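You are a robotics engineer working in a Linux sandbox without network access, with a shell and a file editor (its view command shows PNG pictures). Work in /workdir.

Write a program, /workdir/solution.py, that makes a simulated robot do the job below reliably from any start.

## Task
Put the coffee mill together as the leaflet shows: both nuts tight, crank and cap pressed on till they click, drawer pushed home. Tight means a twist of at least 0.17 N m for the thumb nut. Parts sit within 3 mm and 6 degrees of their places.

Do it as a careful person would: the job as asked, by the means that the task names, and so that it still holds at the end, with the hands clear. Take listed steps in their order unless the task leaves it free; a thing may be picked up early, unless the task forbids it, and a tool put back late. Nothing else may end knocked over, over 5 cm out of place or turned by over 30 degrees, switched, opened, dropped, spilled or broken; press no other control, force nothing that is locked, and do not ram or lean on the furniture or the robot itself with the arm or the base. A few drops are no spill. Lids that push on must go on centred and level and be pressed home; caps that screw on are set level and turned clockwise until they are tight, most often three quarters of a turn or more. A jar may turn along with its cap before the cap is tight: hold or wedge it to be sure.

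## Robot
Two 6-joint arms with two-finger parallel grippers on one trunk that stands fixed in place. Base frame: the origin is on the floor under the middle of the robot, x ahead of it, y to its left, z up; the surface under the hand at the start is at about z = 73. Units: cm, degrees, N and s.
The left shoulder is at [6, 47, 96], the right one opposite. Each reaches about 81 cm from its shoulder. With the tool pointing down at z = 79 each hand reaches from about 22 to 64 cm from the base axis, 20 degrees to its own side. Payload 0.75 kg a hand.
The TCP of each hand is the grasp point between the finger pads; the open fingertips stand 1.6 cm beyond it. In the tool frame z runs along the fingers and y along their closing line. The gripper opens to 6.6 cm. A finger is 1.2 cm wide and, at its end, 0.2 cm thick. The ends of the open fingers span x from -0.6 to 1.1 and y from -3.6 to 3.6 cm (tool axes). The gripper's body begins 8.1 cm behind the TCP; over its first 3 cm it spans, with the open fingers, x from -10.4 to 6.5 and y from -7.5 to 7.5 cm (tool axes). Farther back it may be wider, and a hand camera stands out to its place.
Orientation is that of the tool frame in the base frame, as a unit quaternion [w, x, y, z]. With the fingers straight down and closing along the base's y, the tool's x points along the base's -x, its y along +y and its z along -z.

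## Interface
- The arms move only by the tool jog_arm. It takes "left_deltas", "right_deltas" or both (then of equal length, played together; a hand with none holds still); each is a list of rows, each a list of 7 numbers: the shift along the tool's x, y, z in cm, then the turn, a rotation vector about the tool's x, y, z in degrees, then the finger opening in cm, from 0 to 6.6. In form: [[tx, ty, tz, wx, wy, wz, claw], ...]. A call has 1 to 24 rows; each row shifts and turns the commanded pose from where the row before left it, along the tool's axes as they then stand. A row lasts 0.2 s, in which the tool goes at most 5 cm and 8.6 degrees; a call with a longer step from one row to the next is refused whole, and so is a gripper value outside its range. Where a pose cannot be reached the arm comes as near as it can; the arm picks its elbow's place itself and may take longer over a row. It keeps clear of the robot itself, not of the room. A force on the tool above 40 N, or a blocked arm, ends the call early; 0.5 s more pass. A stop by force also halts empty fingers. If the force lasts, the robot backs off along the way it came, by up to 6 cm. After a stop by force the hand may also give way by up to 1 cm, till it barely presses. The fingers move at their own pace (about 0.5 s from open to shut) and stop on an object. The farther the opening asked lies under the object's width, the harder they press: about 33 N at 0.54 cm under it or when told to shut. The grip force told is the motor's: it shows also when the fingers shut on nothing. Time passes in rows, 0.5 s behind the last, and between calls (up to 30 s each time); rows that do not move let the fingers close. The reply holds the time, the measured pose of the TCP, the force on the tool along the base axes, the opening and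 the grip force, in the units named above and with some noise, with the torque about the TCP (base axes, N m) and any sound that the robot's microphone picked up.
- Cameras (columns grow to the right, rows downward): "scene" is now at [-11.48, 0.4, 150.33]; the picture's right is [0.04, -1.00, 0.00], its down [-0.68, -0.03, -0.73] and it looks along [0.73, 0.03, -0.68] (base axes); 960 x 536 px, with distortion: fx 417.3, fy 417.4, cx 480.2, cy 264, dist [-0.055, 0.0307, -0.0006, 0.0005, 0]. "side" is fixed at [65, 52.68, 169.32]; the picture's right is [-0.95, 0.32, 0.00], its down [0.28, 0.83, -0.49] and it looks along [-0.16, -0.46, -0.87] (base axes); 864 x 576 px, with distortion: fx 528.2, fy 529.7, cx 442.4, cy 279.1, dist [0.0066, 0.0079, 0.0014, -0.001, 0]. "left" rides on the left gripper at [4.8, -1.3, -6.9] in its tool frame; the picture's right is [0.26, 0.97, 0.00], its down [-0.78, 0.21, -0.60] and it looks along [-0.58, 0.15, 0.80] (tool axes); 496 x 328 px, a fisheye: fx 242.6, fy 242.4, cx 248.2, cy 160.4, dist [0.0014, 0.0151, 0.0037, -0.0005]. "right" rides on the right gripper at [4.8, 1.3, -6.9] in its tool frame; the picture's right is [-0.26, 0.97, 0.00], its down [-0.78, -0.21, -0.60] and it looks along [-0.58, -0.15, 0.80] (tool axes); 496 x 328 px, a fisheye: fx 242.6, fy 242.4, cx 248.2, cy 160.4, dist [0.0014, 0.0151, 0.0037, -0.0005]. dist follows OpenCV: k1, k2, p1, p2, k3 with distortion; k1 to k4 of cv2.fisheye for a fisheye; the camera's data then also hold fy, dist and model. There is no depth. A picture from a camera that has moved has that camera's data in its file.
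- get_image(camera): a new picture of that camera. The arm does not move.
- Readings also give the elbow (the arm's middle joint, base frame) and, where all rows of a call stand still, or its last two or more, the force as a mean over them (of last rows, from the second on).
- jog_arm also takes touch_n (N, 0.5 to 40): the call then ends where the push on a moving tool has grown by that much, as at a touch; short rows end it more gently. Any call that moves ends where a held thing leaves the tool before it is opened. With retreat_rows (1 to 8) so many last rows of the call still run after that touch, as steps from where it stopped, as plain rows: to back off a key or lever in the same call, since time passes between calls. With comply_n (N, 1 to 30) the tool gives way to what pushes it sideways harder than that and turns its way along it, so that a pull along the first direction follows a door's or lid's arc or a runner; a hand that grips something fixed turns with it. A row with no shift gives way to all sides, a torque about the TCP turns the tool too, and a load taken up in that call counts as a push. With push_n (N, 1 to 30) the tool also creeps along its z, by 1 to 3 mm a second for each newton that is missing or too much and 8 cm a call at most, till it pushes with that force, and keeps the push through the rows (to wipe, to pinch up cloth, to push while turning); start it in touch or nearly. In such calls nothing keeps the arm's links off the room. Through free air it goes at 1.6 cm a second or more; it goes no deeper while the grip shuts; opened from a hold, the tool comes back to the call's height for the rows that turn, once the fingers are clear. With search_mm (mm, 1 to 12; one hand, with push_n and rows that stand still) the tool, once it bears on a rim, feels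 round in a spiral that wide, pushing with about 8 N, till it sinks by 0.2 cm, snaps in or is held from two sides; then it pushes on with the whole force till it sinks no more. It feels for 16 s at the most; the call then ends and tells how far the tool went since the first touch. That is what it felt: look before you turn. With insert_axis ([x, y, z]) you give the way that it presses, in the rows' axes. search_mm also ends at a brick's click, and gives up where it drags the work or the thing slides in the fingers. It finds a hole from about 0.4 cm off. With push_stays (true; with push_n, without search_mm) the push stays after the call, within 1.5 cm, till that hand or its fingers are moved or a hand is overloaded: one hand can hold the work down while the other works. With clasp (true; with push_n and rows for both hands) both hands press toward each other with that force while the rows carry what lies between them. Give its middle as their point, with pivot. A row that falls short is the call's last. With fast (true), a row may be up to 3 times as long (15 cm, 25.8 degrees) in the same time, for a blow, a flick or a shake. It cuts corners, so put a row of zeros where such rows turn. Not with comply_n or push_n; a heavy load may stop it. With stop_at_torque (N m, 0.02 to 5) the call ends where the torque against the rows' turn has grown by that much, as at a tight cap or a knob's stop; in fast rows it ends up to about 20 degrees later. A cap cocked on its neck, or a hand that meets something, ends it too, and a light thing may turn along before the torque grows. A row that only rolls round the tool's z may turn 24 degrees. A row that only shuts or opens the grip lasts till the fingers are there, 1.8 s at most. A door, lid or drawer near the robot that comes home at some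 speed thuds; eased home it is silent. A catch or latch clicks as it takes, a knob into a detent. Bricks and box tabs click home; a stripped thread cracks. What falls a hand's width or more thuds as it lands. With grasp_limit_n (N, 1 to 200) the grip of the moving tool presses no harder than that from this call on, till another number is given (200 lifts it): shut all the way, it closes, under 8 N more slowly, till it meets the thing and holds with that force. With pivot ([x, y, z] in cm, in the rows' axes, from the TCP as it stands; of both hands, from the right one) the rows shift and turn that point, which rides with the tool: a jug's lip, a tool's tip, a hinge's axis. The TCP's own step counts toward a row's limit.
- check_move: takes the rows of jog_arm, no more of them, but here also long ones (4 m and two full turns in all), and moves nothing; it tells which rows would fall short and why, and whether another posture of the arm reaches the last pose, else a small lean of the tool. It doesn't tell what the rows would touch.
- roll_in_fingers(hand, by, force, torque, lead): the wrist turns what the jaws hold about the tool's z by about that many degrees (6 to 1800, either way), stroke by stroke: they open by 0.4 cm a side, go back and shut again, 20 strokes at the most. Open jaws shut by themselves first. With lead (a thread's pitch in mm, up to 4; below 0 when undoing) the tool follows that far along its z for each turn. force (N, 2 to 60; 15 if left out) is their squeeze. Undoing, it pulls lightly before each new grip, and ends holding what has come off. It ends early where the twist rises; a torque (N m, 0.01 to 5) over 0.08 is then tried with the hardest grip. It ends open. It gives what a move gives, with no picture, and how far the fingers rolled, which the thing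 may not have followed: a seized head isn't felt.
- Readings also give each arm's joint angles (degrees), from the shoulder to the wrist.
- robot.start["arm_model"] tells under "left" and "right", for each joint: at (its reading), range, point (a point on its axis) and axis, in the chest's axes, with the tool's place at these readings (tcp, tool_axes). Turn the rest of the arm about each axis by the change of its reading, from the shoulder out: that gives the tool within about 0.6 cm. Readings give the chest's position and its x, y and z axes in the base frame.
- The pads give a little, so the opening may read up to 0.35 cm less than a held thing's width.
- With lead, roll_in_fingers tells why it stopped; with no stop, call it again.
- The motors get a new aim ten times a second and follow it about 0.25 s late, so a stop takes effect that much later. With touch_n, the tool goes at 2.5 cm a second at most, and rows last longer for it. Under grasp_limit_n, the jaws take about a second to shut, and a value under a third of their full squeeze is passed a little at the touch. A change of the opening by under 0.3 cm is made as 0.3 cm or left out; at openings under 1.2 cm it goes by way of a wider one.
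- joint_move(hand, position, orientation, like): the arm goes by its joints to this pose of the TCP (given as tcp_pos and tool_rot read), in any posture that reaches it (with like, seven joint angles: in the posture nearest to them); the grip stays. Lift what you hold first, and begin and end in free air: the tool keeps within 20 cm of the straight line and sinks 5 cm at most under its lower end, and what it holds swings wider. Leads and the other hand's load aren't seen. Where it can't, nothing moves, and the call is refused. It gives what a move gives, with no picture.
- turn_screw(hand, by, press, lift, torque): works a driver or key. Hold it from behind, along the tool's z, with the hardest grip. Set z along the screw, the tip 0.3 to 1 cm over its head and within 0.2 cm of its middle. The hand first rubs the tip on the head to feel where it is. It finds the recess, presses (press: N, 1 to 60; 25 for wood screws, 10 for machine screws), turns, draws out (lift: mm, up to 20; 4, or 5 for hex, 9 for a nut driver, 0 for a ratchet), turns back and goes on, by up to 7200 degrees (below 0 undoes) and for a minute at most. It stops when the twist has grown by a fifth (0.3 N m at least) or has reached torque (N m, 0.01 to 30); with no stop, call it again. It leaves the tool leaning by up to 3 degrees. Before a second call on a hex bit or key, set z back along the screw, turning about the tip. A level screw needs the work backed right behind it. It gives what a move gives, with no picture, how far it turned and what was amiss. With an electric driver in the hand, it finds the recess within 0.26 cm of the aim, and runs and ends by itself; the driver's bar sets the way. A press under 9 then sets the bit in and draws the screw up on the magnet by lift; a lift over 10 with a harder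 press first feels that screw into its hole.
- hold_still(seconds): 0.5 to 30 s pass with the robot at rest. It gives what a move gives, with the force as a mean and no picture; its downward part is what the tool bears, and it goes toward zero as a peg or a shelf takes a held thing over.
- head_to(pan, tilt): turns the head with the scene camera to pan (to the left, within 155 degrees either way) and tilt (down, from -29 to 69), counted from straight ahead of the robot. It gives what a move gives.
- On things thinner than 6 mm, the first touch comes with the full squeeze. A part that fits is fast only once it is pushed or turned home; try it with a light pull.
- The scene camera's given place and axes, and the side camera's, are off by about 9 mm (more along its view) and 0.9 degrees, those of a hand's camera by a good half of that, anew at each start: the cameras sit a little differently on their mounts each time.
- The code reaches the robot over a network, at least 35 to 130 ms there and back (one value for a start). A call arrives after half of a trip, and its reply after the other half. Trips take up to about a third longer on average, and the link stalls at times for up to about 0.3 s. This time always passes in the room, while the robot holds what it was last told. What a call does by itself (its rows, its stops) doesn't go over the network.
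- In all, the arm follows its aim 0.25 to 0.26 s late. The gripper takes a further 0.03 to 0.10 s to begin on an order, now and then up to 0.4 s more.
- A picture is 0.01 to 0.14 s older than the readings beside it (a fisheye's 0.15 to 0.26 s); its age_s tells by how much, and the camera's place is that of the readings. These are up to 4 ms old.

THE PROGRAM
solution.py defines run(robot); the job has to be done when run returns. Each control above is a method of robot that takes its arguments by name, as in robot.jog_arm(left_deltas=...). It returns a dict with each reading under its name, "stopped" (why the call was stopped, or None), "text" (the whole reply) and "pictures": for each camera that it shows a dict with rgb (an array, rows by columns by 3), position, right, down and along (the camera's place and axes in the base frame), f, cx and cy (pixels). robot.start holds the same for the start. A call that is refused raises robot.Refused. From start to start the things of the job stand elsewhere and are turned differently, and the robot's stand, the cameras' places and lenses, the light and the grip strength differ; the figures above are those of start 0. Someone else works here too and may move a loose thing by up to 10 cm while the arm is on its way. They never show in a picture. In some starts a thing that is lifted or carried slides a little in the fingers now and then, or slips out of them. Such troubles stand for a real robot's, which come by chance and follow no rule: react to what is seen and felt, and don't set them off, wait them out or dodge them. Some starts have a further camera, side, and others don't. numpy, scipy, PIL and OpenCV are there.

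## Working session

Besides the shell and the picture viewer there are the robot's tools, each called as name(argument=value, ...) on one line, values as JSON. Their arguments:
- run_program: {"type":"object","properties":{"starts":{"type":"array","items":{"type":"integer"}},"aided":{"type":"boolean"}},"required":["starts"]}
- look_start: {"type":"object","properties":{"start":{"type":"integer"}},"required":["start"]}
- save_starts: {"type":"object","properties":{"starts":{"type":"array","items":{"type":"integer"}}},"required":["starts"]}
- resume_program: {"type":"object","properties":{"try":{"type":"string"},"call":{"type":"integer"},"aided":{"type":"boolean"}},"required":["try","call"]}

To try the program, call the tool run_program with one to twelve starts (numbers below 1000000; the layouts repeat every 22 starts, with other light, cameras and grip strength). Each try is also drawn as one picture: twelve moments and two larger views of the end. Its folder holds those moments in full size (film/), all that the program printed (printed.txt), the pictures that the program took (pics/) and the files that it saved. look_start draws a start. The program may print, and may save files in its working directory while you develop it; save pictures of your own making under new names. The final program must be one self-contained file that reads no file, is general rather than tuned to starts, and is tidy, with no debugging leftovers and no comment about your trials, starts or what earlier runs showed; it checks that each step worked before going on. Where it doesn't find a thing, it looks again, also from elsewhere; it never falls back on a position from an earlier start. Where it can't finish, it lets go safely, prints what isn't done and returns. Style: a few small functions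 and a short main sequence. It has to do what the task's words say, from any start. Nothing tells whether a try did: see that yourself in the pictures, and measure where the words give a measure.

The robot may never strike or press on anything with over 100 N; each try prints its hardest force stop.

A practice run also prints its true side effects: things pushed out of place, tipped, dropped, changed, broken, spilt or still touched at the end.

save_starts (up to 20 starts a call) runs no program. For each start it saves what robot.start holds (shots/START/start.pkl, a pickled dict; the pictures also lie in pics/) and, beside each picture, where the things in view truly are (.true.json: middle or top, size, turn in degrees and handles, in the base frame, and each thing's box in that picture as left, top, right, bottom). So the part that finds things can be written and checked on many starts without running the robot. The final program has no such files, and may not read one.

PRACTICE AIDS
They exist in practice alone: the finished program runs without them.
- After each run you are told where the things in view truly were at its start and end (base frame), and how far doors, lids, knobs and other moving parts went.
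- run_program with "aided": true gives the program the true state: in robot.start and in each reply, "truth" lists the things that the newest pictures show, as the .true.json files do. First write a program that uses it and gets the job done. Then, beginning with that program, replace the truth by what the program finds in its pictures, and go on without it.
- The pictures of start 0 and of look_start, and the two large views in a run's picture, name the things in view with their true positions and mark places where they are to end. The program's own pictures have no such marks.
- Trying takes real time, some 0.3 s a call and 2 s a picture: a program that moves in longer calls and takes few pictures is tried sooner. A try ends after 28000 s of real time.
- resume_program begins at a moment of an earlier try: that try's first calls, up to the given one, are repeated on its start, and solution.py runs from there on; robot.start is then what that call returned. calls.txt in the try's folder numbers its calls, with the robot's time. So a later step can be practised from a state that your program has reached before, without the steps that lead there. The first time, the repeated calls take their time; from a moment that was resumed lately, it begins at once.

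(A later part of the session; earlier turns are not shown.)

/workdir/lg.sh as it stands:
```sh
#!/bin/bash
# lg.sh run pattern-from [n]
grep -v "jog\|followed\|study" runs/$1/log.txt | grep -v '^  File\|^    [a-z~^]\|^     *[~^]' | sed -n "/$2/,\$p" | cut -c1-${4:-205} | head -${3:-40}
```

View /workdir/runs/040_start48/film.png

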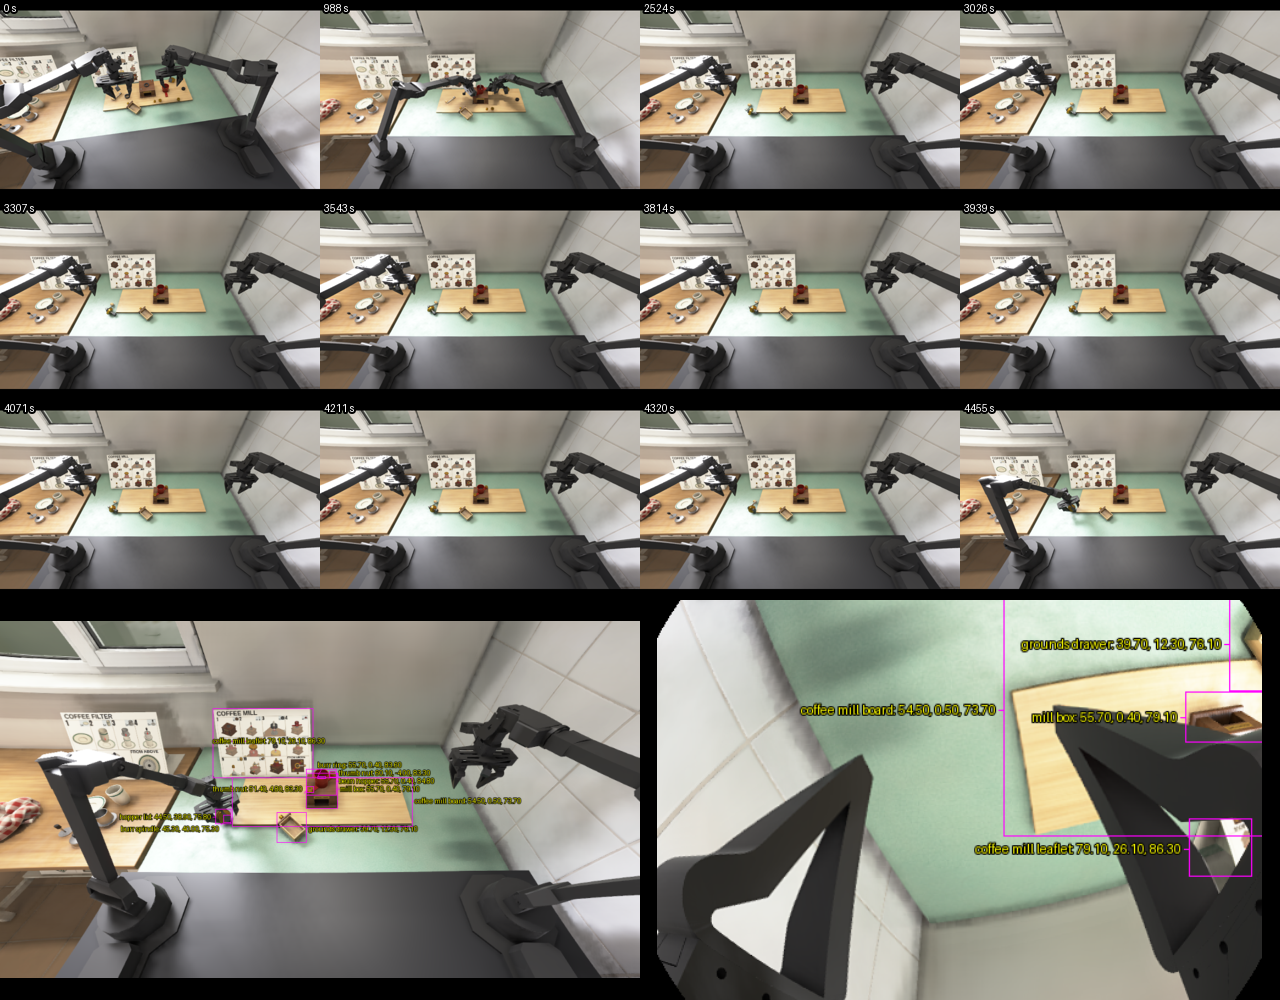

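```bash
cd /workdir && awk '$1>=1275 && $1<=1340' runs/040_start48/log.txt | cut -c1-260; ls runs/040_start48/o_12* runs/040_start48/o_13*
```

```text
1275 2249  167    jog l 1 claw 0.0  pos [54.97, 0.05, 92.83] F [-6.7, 4.3, 4.4] M [-0.01, -0.15, 0.05] gap 1.87 33.2 
1275 2249  167   eased False 4 [ 0.12  0.01 -0.53] left [-0.08  0.06 -0.53  0.58  0.38 -0.01]
1276 2249  167   study mill crank sup 0.46 moved [-0.03  0.    0.03 -0.52 -0.71 -0.33] gap 1.87
1277 2250  168   measure mill crank off [-0.09  0.02  2.27  0.41 -0.19  1.66] sup 0.42 box 0.53 lean [0.1  0.82] mill [ 0.17 -0.08 -0.13] true [ 0.5 -3.6 19.1] tilt 2 yaw -83.0 err [-0.35 -0.17  0.15]
1278 2254  168    jog l 3 claw 0.0 {'push_n': 6, 'search_mm': 4, 'insert_axis': [0.6767743669140025, -0.0614918742340741, 0.7336178880666231]} pos [55.04, -0.15, 90.7] F [-3.6, 2.5, -0.1] M [-0.11, -0.2, 0.08] gap 1.87 33.0 !!['the left tool went since the fir
1279 2255  168    jog l 2 claw 0.0  pos [55.02, -0.2, 90.78] F [2.6, -2.0, -5.4] M [-0.06, -0.2, 0.08] gap 1.87 33.5 
1280 2257  168   study mill crank sup 0.57 moved [ 0.02 -0.   -0.04 -0.41 -0.48 -0.13] gap 1.87
1281 2258  168   measure mill crank off [ 0.15 -0.22  0.24 -0.78 -0.8   2.87] sup 0.52 box 0.55 lean [0.07 0.37] mill [ 0.15 -0.06 -0.26] true [ 0.6 -3.7 17.3] tilt 0 yaw -83.0 err [-0.22 -0.27 -0.01]
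1282 2259  168   study mill crank sup 0.59 moved [ 0.02 -0.   -0.03 -0.29  0.51 -0.12] gap 1.87
1283 2260  169   measure mill crank off [ 0.22 -0.22  0.29 -0.81 -0.71  3.26] sup 0.51 box 0.56 lean [-0.68 -0.12] mill [ 0.14 -0.06 -0.28] true [ 0.6 -3.7 17.3] tilt 0 yaw -83.0 err [-0.18 -0.26  0.05]
1284 2262  169    jog l 1 claw 0.0  pos [55.02, -0.12, 91.02] F [-6.2, 3.9, -4.2] M [-0.06, -0.11, 0.11] gap 1.87 32.8 
1285 2262  169    jog l 1 claw 0.0  pos [54.97, -0.08, 91.54] F [-10.3, 8.2, -2.0] M [-0.02, -0.22, 0.08] gap 1.87 32.9 
1286 2263  169    jog l 1 claw 0.0  pos [55.01, -0.1, 91.81] F [-14.6, 12.0, -0.4] M [-0.12, -0.11, 0.08] gap 1.87 33.1 
1286 2263  169   eased False 3 [-0.22  0.22 -0.39] left [-0.13  0.12 -1.37  0.5   0.77 -0.12]
1287 2264  169   study mill crank sup 0.51 moved [ 0.   -0.   -0.01  0.22  0.72  0.48] gap 1.87
1288 2265  169   measure mill crank off [ 0.13 -0.24  1.29 -0.18 -0.67 -0.06] sup 0.46 box 0.54 lean [-0.11 -0.  ] mill [ 0.16 -0.06 -0.29] true [ 0.3 -3.7 18.3] tilt 1 yaw -86.0 err [-0.2 -0.3 -0. ]
1288 2265  170 > let_go 
1289 2266  170    jog l 2 claw 0.0  pos [55.05, -0.17, 92.17] F [-2.1, 1.0, -5.2] M [-0.17, -0.13, 0.11] gap 1.87 33.3 
1290 2266  170    jog l 2 claw 3.44  pos [55.22, -0.24, 92.4] F [9.1, -8.6, -3.0] M [0.0, -0.17, 0.06] gap 3.47 0.0 
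1291 2267  170    jog l 7 claw 3.44  pos [55.52, -0.17, 97.94] F [-0.4, -0.8, -5.7] M [-0.2, -0.13, 0.07] gap 3.47 0.0 
1291 2267  170    followed left q [-39.  45.  47. -22.  48.  40.] miss [-0.02  1.17  0.17 -0.29  0.28 -0.01] [-0.13 -0.05 -1.53]
1293 2268  170   sits mill crank True [0.25 0.2 ] sup 0.41 285 true [ 0.3 -4.  17.7] tilt 8 yaw -86.0 err [-0.3   0.23 -0.5 ]
1293 2268  170 > press_home 
1294 2269  170    jog r 10 claw 6.6  pos [44.44, -10.85, 113.77] F [9.2, 5.6, -0.6] M [0.05, -0.01, -0.13] gap 6.6 0.0 
1294 2269  170    followed right q [ 32.   0. 104.  87.  30. -60.] miss [ 0.04  0.72  0.36  1.48 -0.37 -1.61] [ 0.25  0.1  -0.67]
1295 2270  170    jog r 18 claw 6.6  pos [34.05, -39.24, 104.03] F [7.6, 1.6, 2.7] M [0.11, -0.21, 0.01] gap 6.6 0.0 
1295 2270  170    followed right q [ 14. -14. 109.   2.  83.  15.] miss [ 0.27 -0.03  0.37 -0.21 -0.26  0.36] [-0.08  0.05 -0.18]
1296 2270  170    jog l 2 claw 3.0  pos [55.55, -0.2, 98.45] F [-2.8, 2.8, -4.3] M [-0.1, -0.2, 0.09] gap 2.99 0.2 
1297 2271  170    jog l 11 claw 3.0  pos [55.27, -0.23, 98.06] F [0.0, 1.2, 1.4] M [0.04, 0.13, 0.06] gap 2.99 0.0 
1297 2271  170    followed left q [-48.  45.  46.  19.  50. -24.] miss [ 0.11  0.58  0.88 -0.14 -0.42  0.4 ] [-0.02  0.14 -1.26]
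1298 2271  170    jog l 6 claw 3.0  pos [55.21, -0.22, 95.57] F [-3.4, 3.4, 1.1] M [-0.2, -0.1, -0.08] gap 2.99 0.0 
1298 2271  170    followed left q [-48.  45.  49.  20.  46. -25.] miss [ 0.11  0.51  0.21 -0.33 -0.05  0.33] [-0.01  0.08 -0.77]
1299 2272  170   top [-0.   -0.06  0.16 -0.37 -1.69  2.88] sup 0.25 true [ 0.3 -4.  17.7] tilt 8 yaw -86.0 err [-0.16  0.18 -0.52]
1300 2272  170    jog l 1 claw 3.0  pos [55.21, -0.19, 95.5] F [1.7, -2.7, 3.1] M [0.17, 0.16, 0.06] gap 2.99 0.0 
1301 2273  170    jog l 1 claw 3.0  pos [55.09, -0.17, 95.12] F [-5.5, 5.6, 0.8] M [-0.16, -0.16, -0.08] gap 2.99 0.1 
1302 2273  170    jog l 1 claw 3.0  pos [55.17, -0.14, 94.71] F [-3.1, 2.5, 1.6] M [0.12, 0.2, 0.08] gap 2.99 0.0 
1303 2273  170    jog l 1 claw 3.0  pos [55.21, -0.17, 94.25] F [-5.5, 5.7, 0.1] M [0.17, 0.15, 0.12] gap 2.99 0.0 
1304 2273  170    jog l 1 claw 3.0  pos [55.24, -0.32, 94.24] F [3.2, -3.5, 4.2] M [0.11, 0.2, 0.06] gap 2.99 0.1 
1305 2273  170    jog l 1 claw 3.0  pos [55.17, -0.28, 93.81] F [3.8, -4.8, 3.5] M [0.17, 0.24, 0.07] gap 2.99 0.0 
1306 2274  170    jog l 1 claw 3.0  pos [55.17, -0.29, 93.79] F [-1.1, 0.4, 4.3] M [0.16, 0.21, 0.06] gap 2.99 0.0 
1307 2274  170    jog l 1 claw 3.0  pos [55.13, -0.32, 93.52] F [2.3, -2.2, 3.5] M [0.23, 0.09, 0.04] gap 2.99 0.0 
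1307 2274  170   eased True 8 [-0.1   0.01 -2.06] left [-0.    0.05  0.05 -0.18 -0.05  0.33]
1308 2275  170    jog l 2 claw 1.2  pos [55.12, -0.33, 93.49] F [-6.9, 9.3, 1.5] M [-0.28, -0.13, -0.06] gap 1.87 33.1 
1309 2276  170    jog l 1 claw 1.2  pos [55.12, -0.33, 93.5] F [-7.4, 8.8, 2.1] M [-0.04, 0.03, 0.0] gap 1.87 33.1 
1310 2277  170    jog l 1 claw 1.2  pos [55.22, -0.32, 93.24] F [3.4, -2.6, 5.1] M [-0.11, 0.05, -0.02] gap 1.87 32.8 
1311 2278  170    jog l 1 claw 1.2  pos [55.23, -0.31, 93.23] F [6.8, -8.0, 6.9] M [0.1, 0.21, 0.08] gap 1.87 32.9 
1312 2278  170    jog l 1 claw 1.2  pos [55.01, -0.27, 92.73] F [4.8, -5.1, 4.6] M [0.07, 0.17, 0.13] gap 1.84 32.8 
1313 2279  170    jog l 1 claw 1.2  pos [55.0, -0.27, 92.68] F [-5.5, 6.6, 2.5] M [-0.11, -0.05, 0.04] gap 1.84 33.0 
1314 2280  170    jog l 1 claw 1.2  pos [55.01, -0.3, 92.68] F [-1.8, 0.3, 3.7] M [0.17, 0.17, 0.08] gap 1.84 32.9 
1315 2281  170    jog l 1 claw 1.2  pos [55.06, -0.29, 92.48] F [-5.1, 4.4, 4.2] M [0.1, 0.27, 0.12] gap 1.87 33.2 
1316 2282  170    jog l 1 claw 1.2  pos [55.16, -0.33, 92.48] F [-1.9, 1.3, 5.6] M [0.1, 0.3, 0.1] gap 1.87 32.6 
1316 2282  170   eased False 8 [ 0.01  0.06 -1.31] left [-0.07  0.04 -0.31  0.38  0.13 -0.26]
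1317 2282  170    jog l 1 claw 1.2  pos [55.25, -0.33, 92.46] F [-1.8, 1.2, 7.4] M [0.13, 0.31, 0.08] gap 1.87 32.6 
1318 2283  170    jog l 1 claw 1.2  pos [55.36, -0.34, 92.44] F [2.8, -4.8, 11.4] M [0.15, 0.28, 0.12] gap 1.87 33.0 
1319 2284  170    jog l 1 claw 1.2  pos [55.34, -0.3, 92.44] F [-6.8, 6.3, 9.0] M [-0.23, -0.24, -0.09] gap 1.84 32.6 
1320 2285  170    jog l 1 claw 1.2  pos [55.3, -0.25, 92.39] F [-3.4, 4.7, 10.3] M [-0.01, -0.21, -0.03] gap 1.84 33.3 
1321 2285  170    jog l 1 claw 1.2  pos [55.33, -0.24, 92.39] F [-7.6, 11.0, 11.1] M [-0.2, -0.14, -0.09] gap 1.84 32.9 
1322 2286  170    jog l 1 claw 1.2  pos [55.33, -0.24, 92.39] F [-1.2, 2.6, 14.0] M [0.14, 0.17, 0.07] gap 1.84 32.9 
1323 2287  170    jog l 1 claw 1.2  pos [55.37, -0.33, 92.4] F [1.8, -1.4, 18.4] M [0.25, 0.13, 0.12] gap 1.84 32.9 
1324 2288  170    jog l 1 claw 1.2  pos [55.36, -0.32, 92.38] F [-1.2, 3.4, 16.3] M [-0.1, -0.24, -0.06] gap 1.84 33.0 
1325 2289  170    jog l 1 claw 1.2  pos [55.24, -0.28, 92.29] F [-2.5, 6.4, 15.7] M [-0.27, -0.13, -0.11] gap 1.87 32.7 
1326 2290  170    jog l 1 claw 1.2  pos [55.22, -0.29, 92.29] F [-0.4, 2.0, 17.5] M [0.2, 0.07, 0.04] gap 1.84 33.2 
1327 2291  170    jog l 1 claw 1.2  pos [55.31, -0.34, 92.29] F [1.8, 1.4, 20.8] M [0.26, 0.02, 0.04] gap 1.87 32.9 
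1328 2291  170    jog l 1 claw 1.2  pos [55.34, -0.33, 92.21] F [0.7, 3.4, 20.6] M [-0.12, -0.02, -0.04] gap 1.87 32.6 
1329 2292  170    jog l 1 claw 1.2  pos [55.2, -0.33, 92.01] F [-7.2, 12.3, 18.8] M [-0.21, -0.33, -0.07] gap 1.87 33.1 
1330 2293  170    jog l 1 claw 1.2  pos [55.28, -0.37, 92.01] F [3.5, -1.3, 23.8] M [0.09, 0.2, 0.07] gap 1.87 33.6 
1331 2294  170    jog l 1 claw 1.2  pos [55.29, -0.34, 91.89] F [6.0, -2.7, 25.9] M [-0.03, 0.2, 0.08] gap 1.87 33.4 !!['heard: snap']
1332 2295  170    jog l 3 claw 1.2  pos [55.24, -0.36, 91.92] F [-1.2, 1.4, -4.4] M [-0.07, 0.02, -0.04] gap 1.87 33.3 
1332 2295  170   pressed 1 16 left tilt 42 az -30 [6.0, -2.7, 25.9]
1333 2296  170    jog l 6 claw 1.2  pos [55.18, -0.32, 95.91] F [1.4, -1.4, -8.8] M [-0.09, -0.19, -0.05] gap 1.87 33.1 
1333 2296  170    followed left q [-48.  45.  49.  20.  47. -25.] miss [ 0.05  0.16 -0.25  0.29  0.01 -0.35] [0.14 0.04 0.01]
1333 2296  170 CHECKPOINT 8 call 1333
1333 2296  170 > assemble 
1333 2296  170 > locate 
1334 2297  170    jog l 3 claw 1.2  pos [54.91, 0.06, 98.92] F [12.6, -15.4, -2.1] M [-0.06, -0.19, -0.06] gap 1.87 32.9 
1334 2297  170    followed left q [-48.  42.  50.  20.  47. -26.] miss [ 0.01  0.29  0.07 -0.17 -0.24  0.3 ] [ 0.01 -0.08 -0.35]
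1335 2300  170    jog l 24 claw 1.2  pos [33.94, 40.77, 103.7] F [8.5, -2.9, 0.0] M [0.05, -0.34, -0.02] gap 1.87 32.8 
1335 2300  170    followed left q [-15. -13. 109.   4.  85. -15.] miss [-0.   -0.11  0.23  0.2   0.32 -0.07] [-0.19  0.12 -0.06]
1337 2302  171   overview mill [ 0.31 -0.1  -0.47] sup 0.57 board [55.32 -0.01 74.75] true [ 0.2 -0.1  0. ]
1338 2303  171    jog r 2 claw 6.6  pos [33.79, -39.36, 104.06] F [1.9, 1.1, 0.0] M [0.0, 0.01, 0.02] gap 6.6 0.0 
1339 2306  171    jog r 16 claw 6.6  pos [36.51, -10.87, 113.02] F [-5.8, -7.2, -5.2] M [-0.09, 0.19, -0.05] gap 6.6 0.0 
1339 2306  171    followed right q [53.  1. 83. -9. 63. 36.] miss [-0.2   0.07  0.16 -0.   -0.52 -0.29] [ 0.19  0.01 -0.08]
1340 2308  171    jog r 17 claw 6.6  pos [41.87, -4.02, 79.08] F [-8.3, -10.6, 2.8] M [-0.09, 0.18, -0.05] gap 6.6 0.0 
1340 2308  171    followed right q [53. 50. 64. -9. 62. 35.] miss [-0.04  0.52 -0.94  0.13  0.6   0.32] [ 0.1   0.11 -0.04]
runs/040_start48/o_1200_study.jpg
runs/040_start48/o_1207_measure.jpg
runs/040_start48/o_1210_measure.jpg
runs/040_start48/o_1218_measure.jpg
runs/040_start48/o_1220_measure.jpg
runs/040_start48/o_1226_measure.jpg
runs/040_start48/o_1231_sits.jpg
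runs/040_start48/o_1244_locate.jpg
runs/040_start48/o_1244_sits.jpg
runs/040_start48/o_1260_study.jpg
runs/040_start48/o_1266_measure.jpg
runs/040_start48/o_1271_measure.jpg
runs/040_start48/o_1277_measure.jpg
runs/040_start48/o_1281_measure.jpg
runs/040_start48/o_1283_measure.jpg
runs/040_start48/o_1288_measure.jpg
runs/040_start48/o_1293_sits.jpg
runs/040_start48/o_1299_top.jpg
runs/040_start48/o_1345_locate.jpg
runs/040_start48/o_1362_study.jpg
runs/040_start48/o_1371_measure.jpg
runs/040_start48/o_1378_measure.jpg
runs/040_start48/o_1385_measure.jpg
runs/040_start48/o_1387_measure.jpg
runs/040_start48/o_1390_measure.jpg
runs/040_start48/o_1395_sits.jpg
```

```bash
cd /workdir && cat mont.py | head -20; ./lg.sh 040_start57 "CHECKPOINT 7 " 70 220; cd runs/040_start48; python3 -c "
from PIL import Image
import numpy as np
fs=['o_1207_measure.jpg','o_1226_measure.jpg','o_1266_measure.jpg']
Image.fromarray(np.concatenate([np.array(Image.open(f)) for f in fs],0)).save('/workdir/v/a.png')"
```

```text
import sys
from PIL import Image
def mont(files,out,cols=2,scale=1,crop=None):
    ims=[Image.open(f).convert('RGB') if isinstance(f,str) else (Image.fromarray(f) if not isinstance(f,Image.Image) else f) for f in files]
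    if crop: ims=[i.crop(crop) for i in ims]
    ims=[i.resize((int(i.width*scale),int(i.height*scale)),Image.LANCZOS) for i in ims]
    w=max(i.width for i in ims);h=max(i.height for i in ims)
    rows=(len(ims)+cols-1)//cols
    M=Image.new('RGB',(w*cols,h*rows))
    for k,i in enumerate(ims): M.paste(i,((k%cols)*w,(k//cols)*h))
    M.save(out)
if __name__=='__main__':
    mont(sys.argv[4:],sys.argv[1],int(sys.argv[2]),float(sys.argv[3]))
 944 2008  132 CHECKPOINT 7 call 944
 944 2008  132 > assemble 
 944 2008  132 > locate 
 949 2013  133   overview mill [ 0.37 -0.22  0.7 ] sup 0.59 board [55.82 -4.7  74.6 ] true [0.1 0.  1. ]
 956 2020  134   identify mill crank True sup 0.53 [61.44 10.53 75.65] tilt 85.3@-1 yaw 89.3 true [ 7.4 19.1  1.1] tilt 85 yaw 90.0 err [-0.45  0.11  0.08]
 956 2020  134 > fetch 
 956 2024  136 > pick left mill crank tilt 36 az -84 v depth 0.45
 967 2030  137   eased True 3 [-0.1   0.05 -1.13] left [-0.06  0.02  0.1  -0.16  0.08 -0.19]
 968 2030  137 > lift 
 970 2032  137 > set_down 
 980 2039  137   eased False 6 [-0.01 -0.06 -1.51] left [-0.18  0.13 -0.35  0.31 -0.05 -0.34]
 980 2039  137 > let_go 
 983 2040  137 > locate 
 987 2043  137   overview mill [ 0.39 -0.22  0.71] sup 0.59 board [55.82 -4.7  74.6 ] true [0.1 0.  1. ]
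 992 2050  139   identify mill crank True sup 0.54 [27.89 -0.5  74.18] tilt 87.5@-59 yaw 31.2 true [-23.9   4.9  -0.4] tilt 85 yaw 32.0 err [-0.32  0.18  0.06]
 992 2055  141 > pick right mill crank tilt 45 az 121 v depth 0.45
1003 2062  141   eased True 3 [ 0.04 -0.16 -1.  ] left [ 0.02  0.09  0.   -0.04  0.1  -0.21]
1004 2062  141 > lift 
1006 2063  141 > set_down 
1015 2068  141   eased False 6 [ 0.01 -0.03 -1.69] left [-0.09 -0.23 -0.45 -0.37  0.28 -0.33]
1015 2068  141 > let_go 
1018 2069  141 > locate 
1021 2072  142   overview mill [ 0.39 -0.22  0.67] sup 0.59 board [55.82 -4.7  74.6 ] true [0.1 0.  1. ]
1026 2077  143   identify mill crank True sup 0.64 [34.8   1.88 73.13] tilt 1.3@128 yaw -149.6 true [-24.5   5.2   0.1] tilt 0 yaw -149.0 err [-0.15 -0.21  0.02]
1026 2078  143 > pick left mill crank tilt 55 az -104 v depth 0.45
1040 2084  144   eased True 5 [-0.03  0.33 -1.19] left [ 0.01 -0.07  0.05 -0.17 -0.25  0.3 ]
1041 2084  144 > lift 
1043 2088  144 > insert 
1047 2093  145 > pass_gate 2.22
1052 2101  145   measure mill crank off [ 0.26 -0.11  3.64 -0.06 -0.76 -0.28] sup 0.51 box 0.51 lean [-0.19 -0.26] mill [ 0.22 -0.16  0.47] true [ 0.1 -3.8 20.6] tilt 1 yaw -87.0 err [ 0.04 -0.03  0.04]
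1055 2103  145   eased True 3 [-0.26  0.11 -1.07] left [-0.02 -0.   -0.08 -0.07 -0.4   0.01]
1057 2104  145   measure mill crank off [0.04 0.03 2.71 0.01 0.45 0.91] sup 0.48 box 0.50 lean [-0.21 -0.35] mill [ 0.2  -0.13  0.36] true [ 0.  -3.7 19.7] tilt 1 yaw -87.0 err [0.01 0.01 0.01]
1063 2108  146   eased True 6 [-0.04 -0.03 -0.99] left [ 0.04 -0.02  0.18  0.16 -0.03  0.22]
1065 2111  147   measure mill crank off [ 0.14 -0.19  1.65 -4.38 -3.91  1.29] sup 0.52 box 0.55 lean [-0.48 -0.51] mill [ 0.12 -0.14  0.32] true [-0.1 -3.6 18.9] tilt 5 yaw -87.0 err [ 0.07 -0.13  0.03]
1067 2113  147   measure mill crank off [-0.04 -0.02  1.61 -4.31 -3.47  2.39] sup 0.54 box 0.55 lean [-0.39 -0.47] mill [ 0.11 -0.14  0.28] true [-0.1 -3.6 18.8] tilt 5 yaw -87.0 err [ 0.06 -0.05  0.09]
1071 2117  147   eased False 4 [ 0.04  0.02 -1.71] left [-0.1   0.05 -1.26  0.45  0.53 -0.38]
1073 2121  148   measure mill crank off [ 0.26 -0.19  1.16 -7.02 -4.49  1.13] sup 0.50 box 0.56 lean [-0.26 -0.03] mill [ 0.17 -0.13  0.44] true [ 0.2 -3.7 18.5] tilt 6 yaw -86.0 err [-0.05 -0.03  0.11]
1073 2122  148 > let_go 
1078 2129  149   sits mill crank False [0.99 0.23] sup 0.52 416 true [ 0.1 -3.5 18.5] tilt 7 yaw -86.0 err [ 0.07  0.13 -0.12]
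1078 2130  149 TROUBLE in assemble the mill crank does not sit in its place
1078 2130  149 > recover 
1085 2137  149 > assemble 
1085 2137  149 > locate 
1087 2139  149   overview mill [ 0.41 -0.21  0.53] sup 0.58 board [55.82 -4.7  74.6 ] true [0.1 0.  1. ]
1093 2146  151   identify mill crank False sup 0.32 [60.26 -9.55 84.15] tilt 167.5@163 yaw 136.4 true [ 0.  -4.  17.1] tilt 2 yaw -90.0 err [ 0.98  2.01 -8.42]
1096 2149  151   overview mill [ 0.39 -0.19  0.55] sup 0.57 board [55.82 -4.71 74.6 ] true [0.1 0.  1. ]
1096 2150  152 > survey 
1120 2166  153   overview mill [ 0.4  -0.2   0.56] sup 0.58 board [55.82 -4.71 74.6 ] true [0.1 0.  1. ]
1120 2175  159   found mill crank [-6.24 -4.37  1.21] true [ 0.  -4.  17.1] tilt 2 yaw -90.0 err [ -6.71  -0.11 -15.9 ]
1120 2175  159   found spindle cap [ 9.32 -2.92  0.9 ] true [ 9.2 -2.6  0.9] tilt 0 yaw -26.0 err [-0.26 -0.24 -0.01]
1120 2175  159   found grounds drawer [ -5.37 -14.86   1.95] true [ -5.9 -14.5   1.9] tilt 0 yaw 49.0 err [-0.05 -0.1   0.04]
1127 2181  160   identify mill crank False sup 0.23 [48.94 -5.1  75.6 ] tilt 83.5@-4 yaw -93.9 true [ 0.  -4.  17.1] tilt 2 yaw -90.0 err [ -5.96  -0.03 -15.77]
1130 2184  161   overview mill [ 0.39 -0.21  0.49] sup 0.57 board [55.82 -4.7  74.6 ] true [0.1 0.  1. ]
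1130 2185  161 > survey 
1152 2199  162   overview mill [ 0.41 -0.21  0.51] sup 0.58 board [55.81 -4.7  74.6 ] true [0.1 0.  1. ]
1152 2208  169   found mill crank [-6.18 -4.56  1.21] true [ 0.  -4.  17.1] tilt 2 yaw -90.0 err [ -6.67  -0.29 -15.9 ]
1152 2208  169   found spindle cap [ 9.36 -2.71  0.9 ] true [ 9.2 -2.6  0.9] tilt 0 yaw -26.0 err [-0.23 -0.02 -0.01]
1152 2208  169   found grounds drawer [ -5.42 -14.85   1.95] true [ -5.9 -14.5   1.9] tilt 0 yaw 49.0 err [-0.11 -0.09  0.04]
1159 2215  171   identify mill crank False sup 0.24 [48.85 -5.83 75.59] tilt 81.3@2 yaw -88.5 true [ 0.  -4.  17.1] tilt 2 yaw -90.0 err [ -5.72  -0.64 -15.87]
1162 2218  171   overview mill [ 0.41 -0.22  0.63] sup 0.58 board [55.81 -4.7  74.6 ] true [0.1 0.  1. ]
1162 2218  171 > survey 
1185 2235  172   overview mill [ 0.4  -0.2   0.59] sup 0.58 board [55.82 -4.7  74.6 ] true [0.1 0.  1. ]
1185 2242  179   found mill crank [-5.94 -4.43  1.21] true [ 0.  -4.  17.1] tilt 2 yaw -90.0 err [ -6.42  -0.16 -15.9 ]
1185 2242  179   found spindle cap [ 9.48 -2.5   0.9 ] true [ 9.2 -2.6  0.9] tilt 0 yaw -26.0 err [-0.1   0.17 -0.01]
1185 2242  179   found grounds drawer [ -5.23 -14.88   1.95] true [ -5.9 -14.5   1.9] tilt 0 yaw 49.0 err [ 0.07 -0.12  0.04]
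1193 2249  181   identify mill crank False sup 0.28 [49.52 -3.1  76.88] tilt 169.8@-129 yaw -95.0 true [ 0.  -4.  17.1] tilt 2 yaw -90.0 err [ -7.24   1.89 -15.87]
1193 2249  181 TROUBLE in locate the mill crank was not found
1193 2249  181 TROUBLE in assemble the mill crank was not found
1193 2249  181 > recover 
1196 2251  181 > assemble 
```

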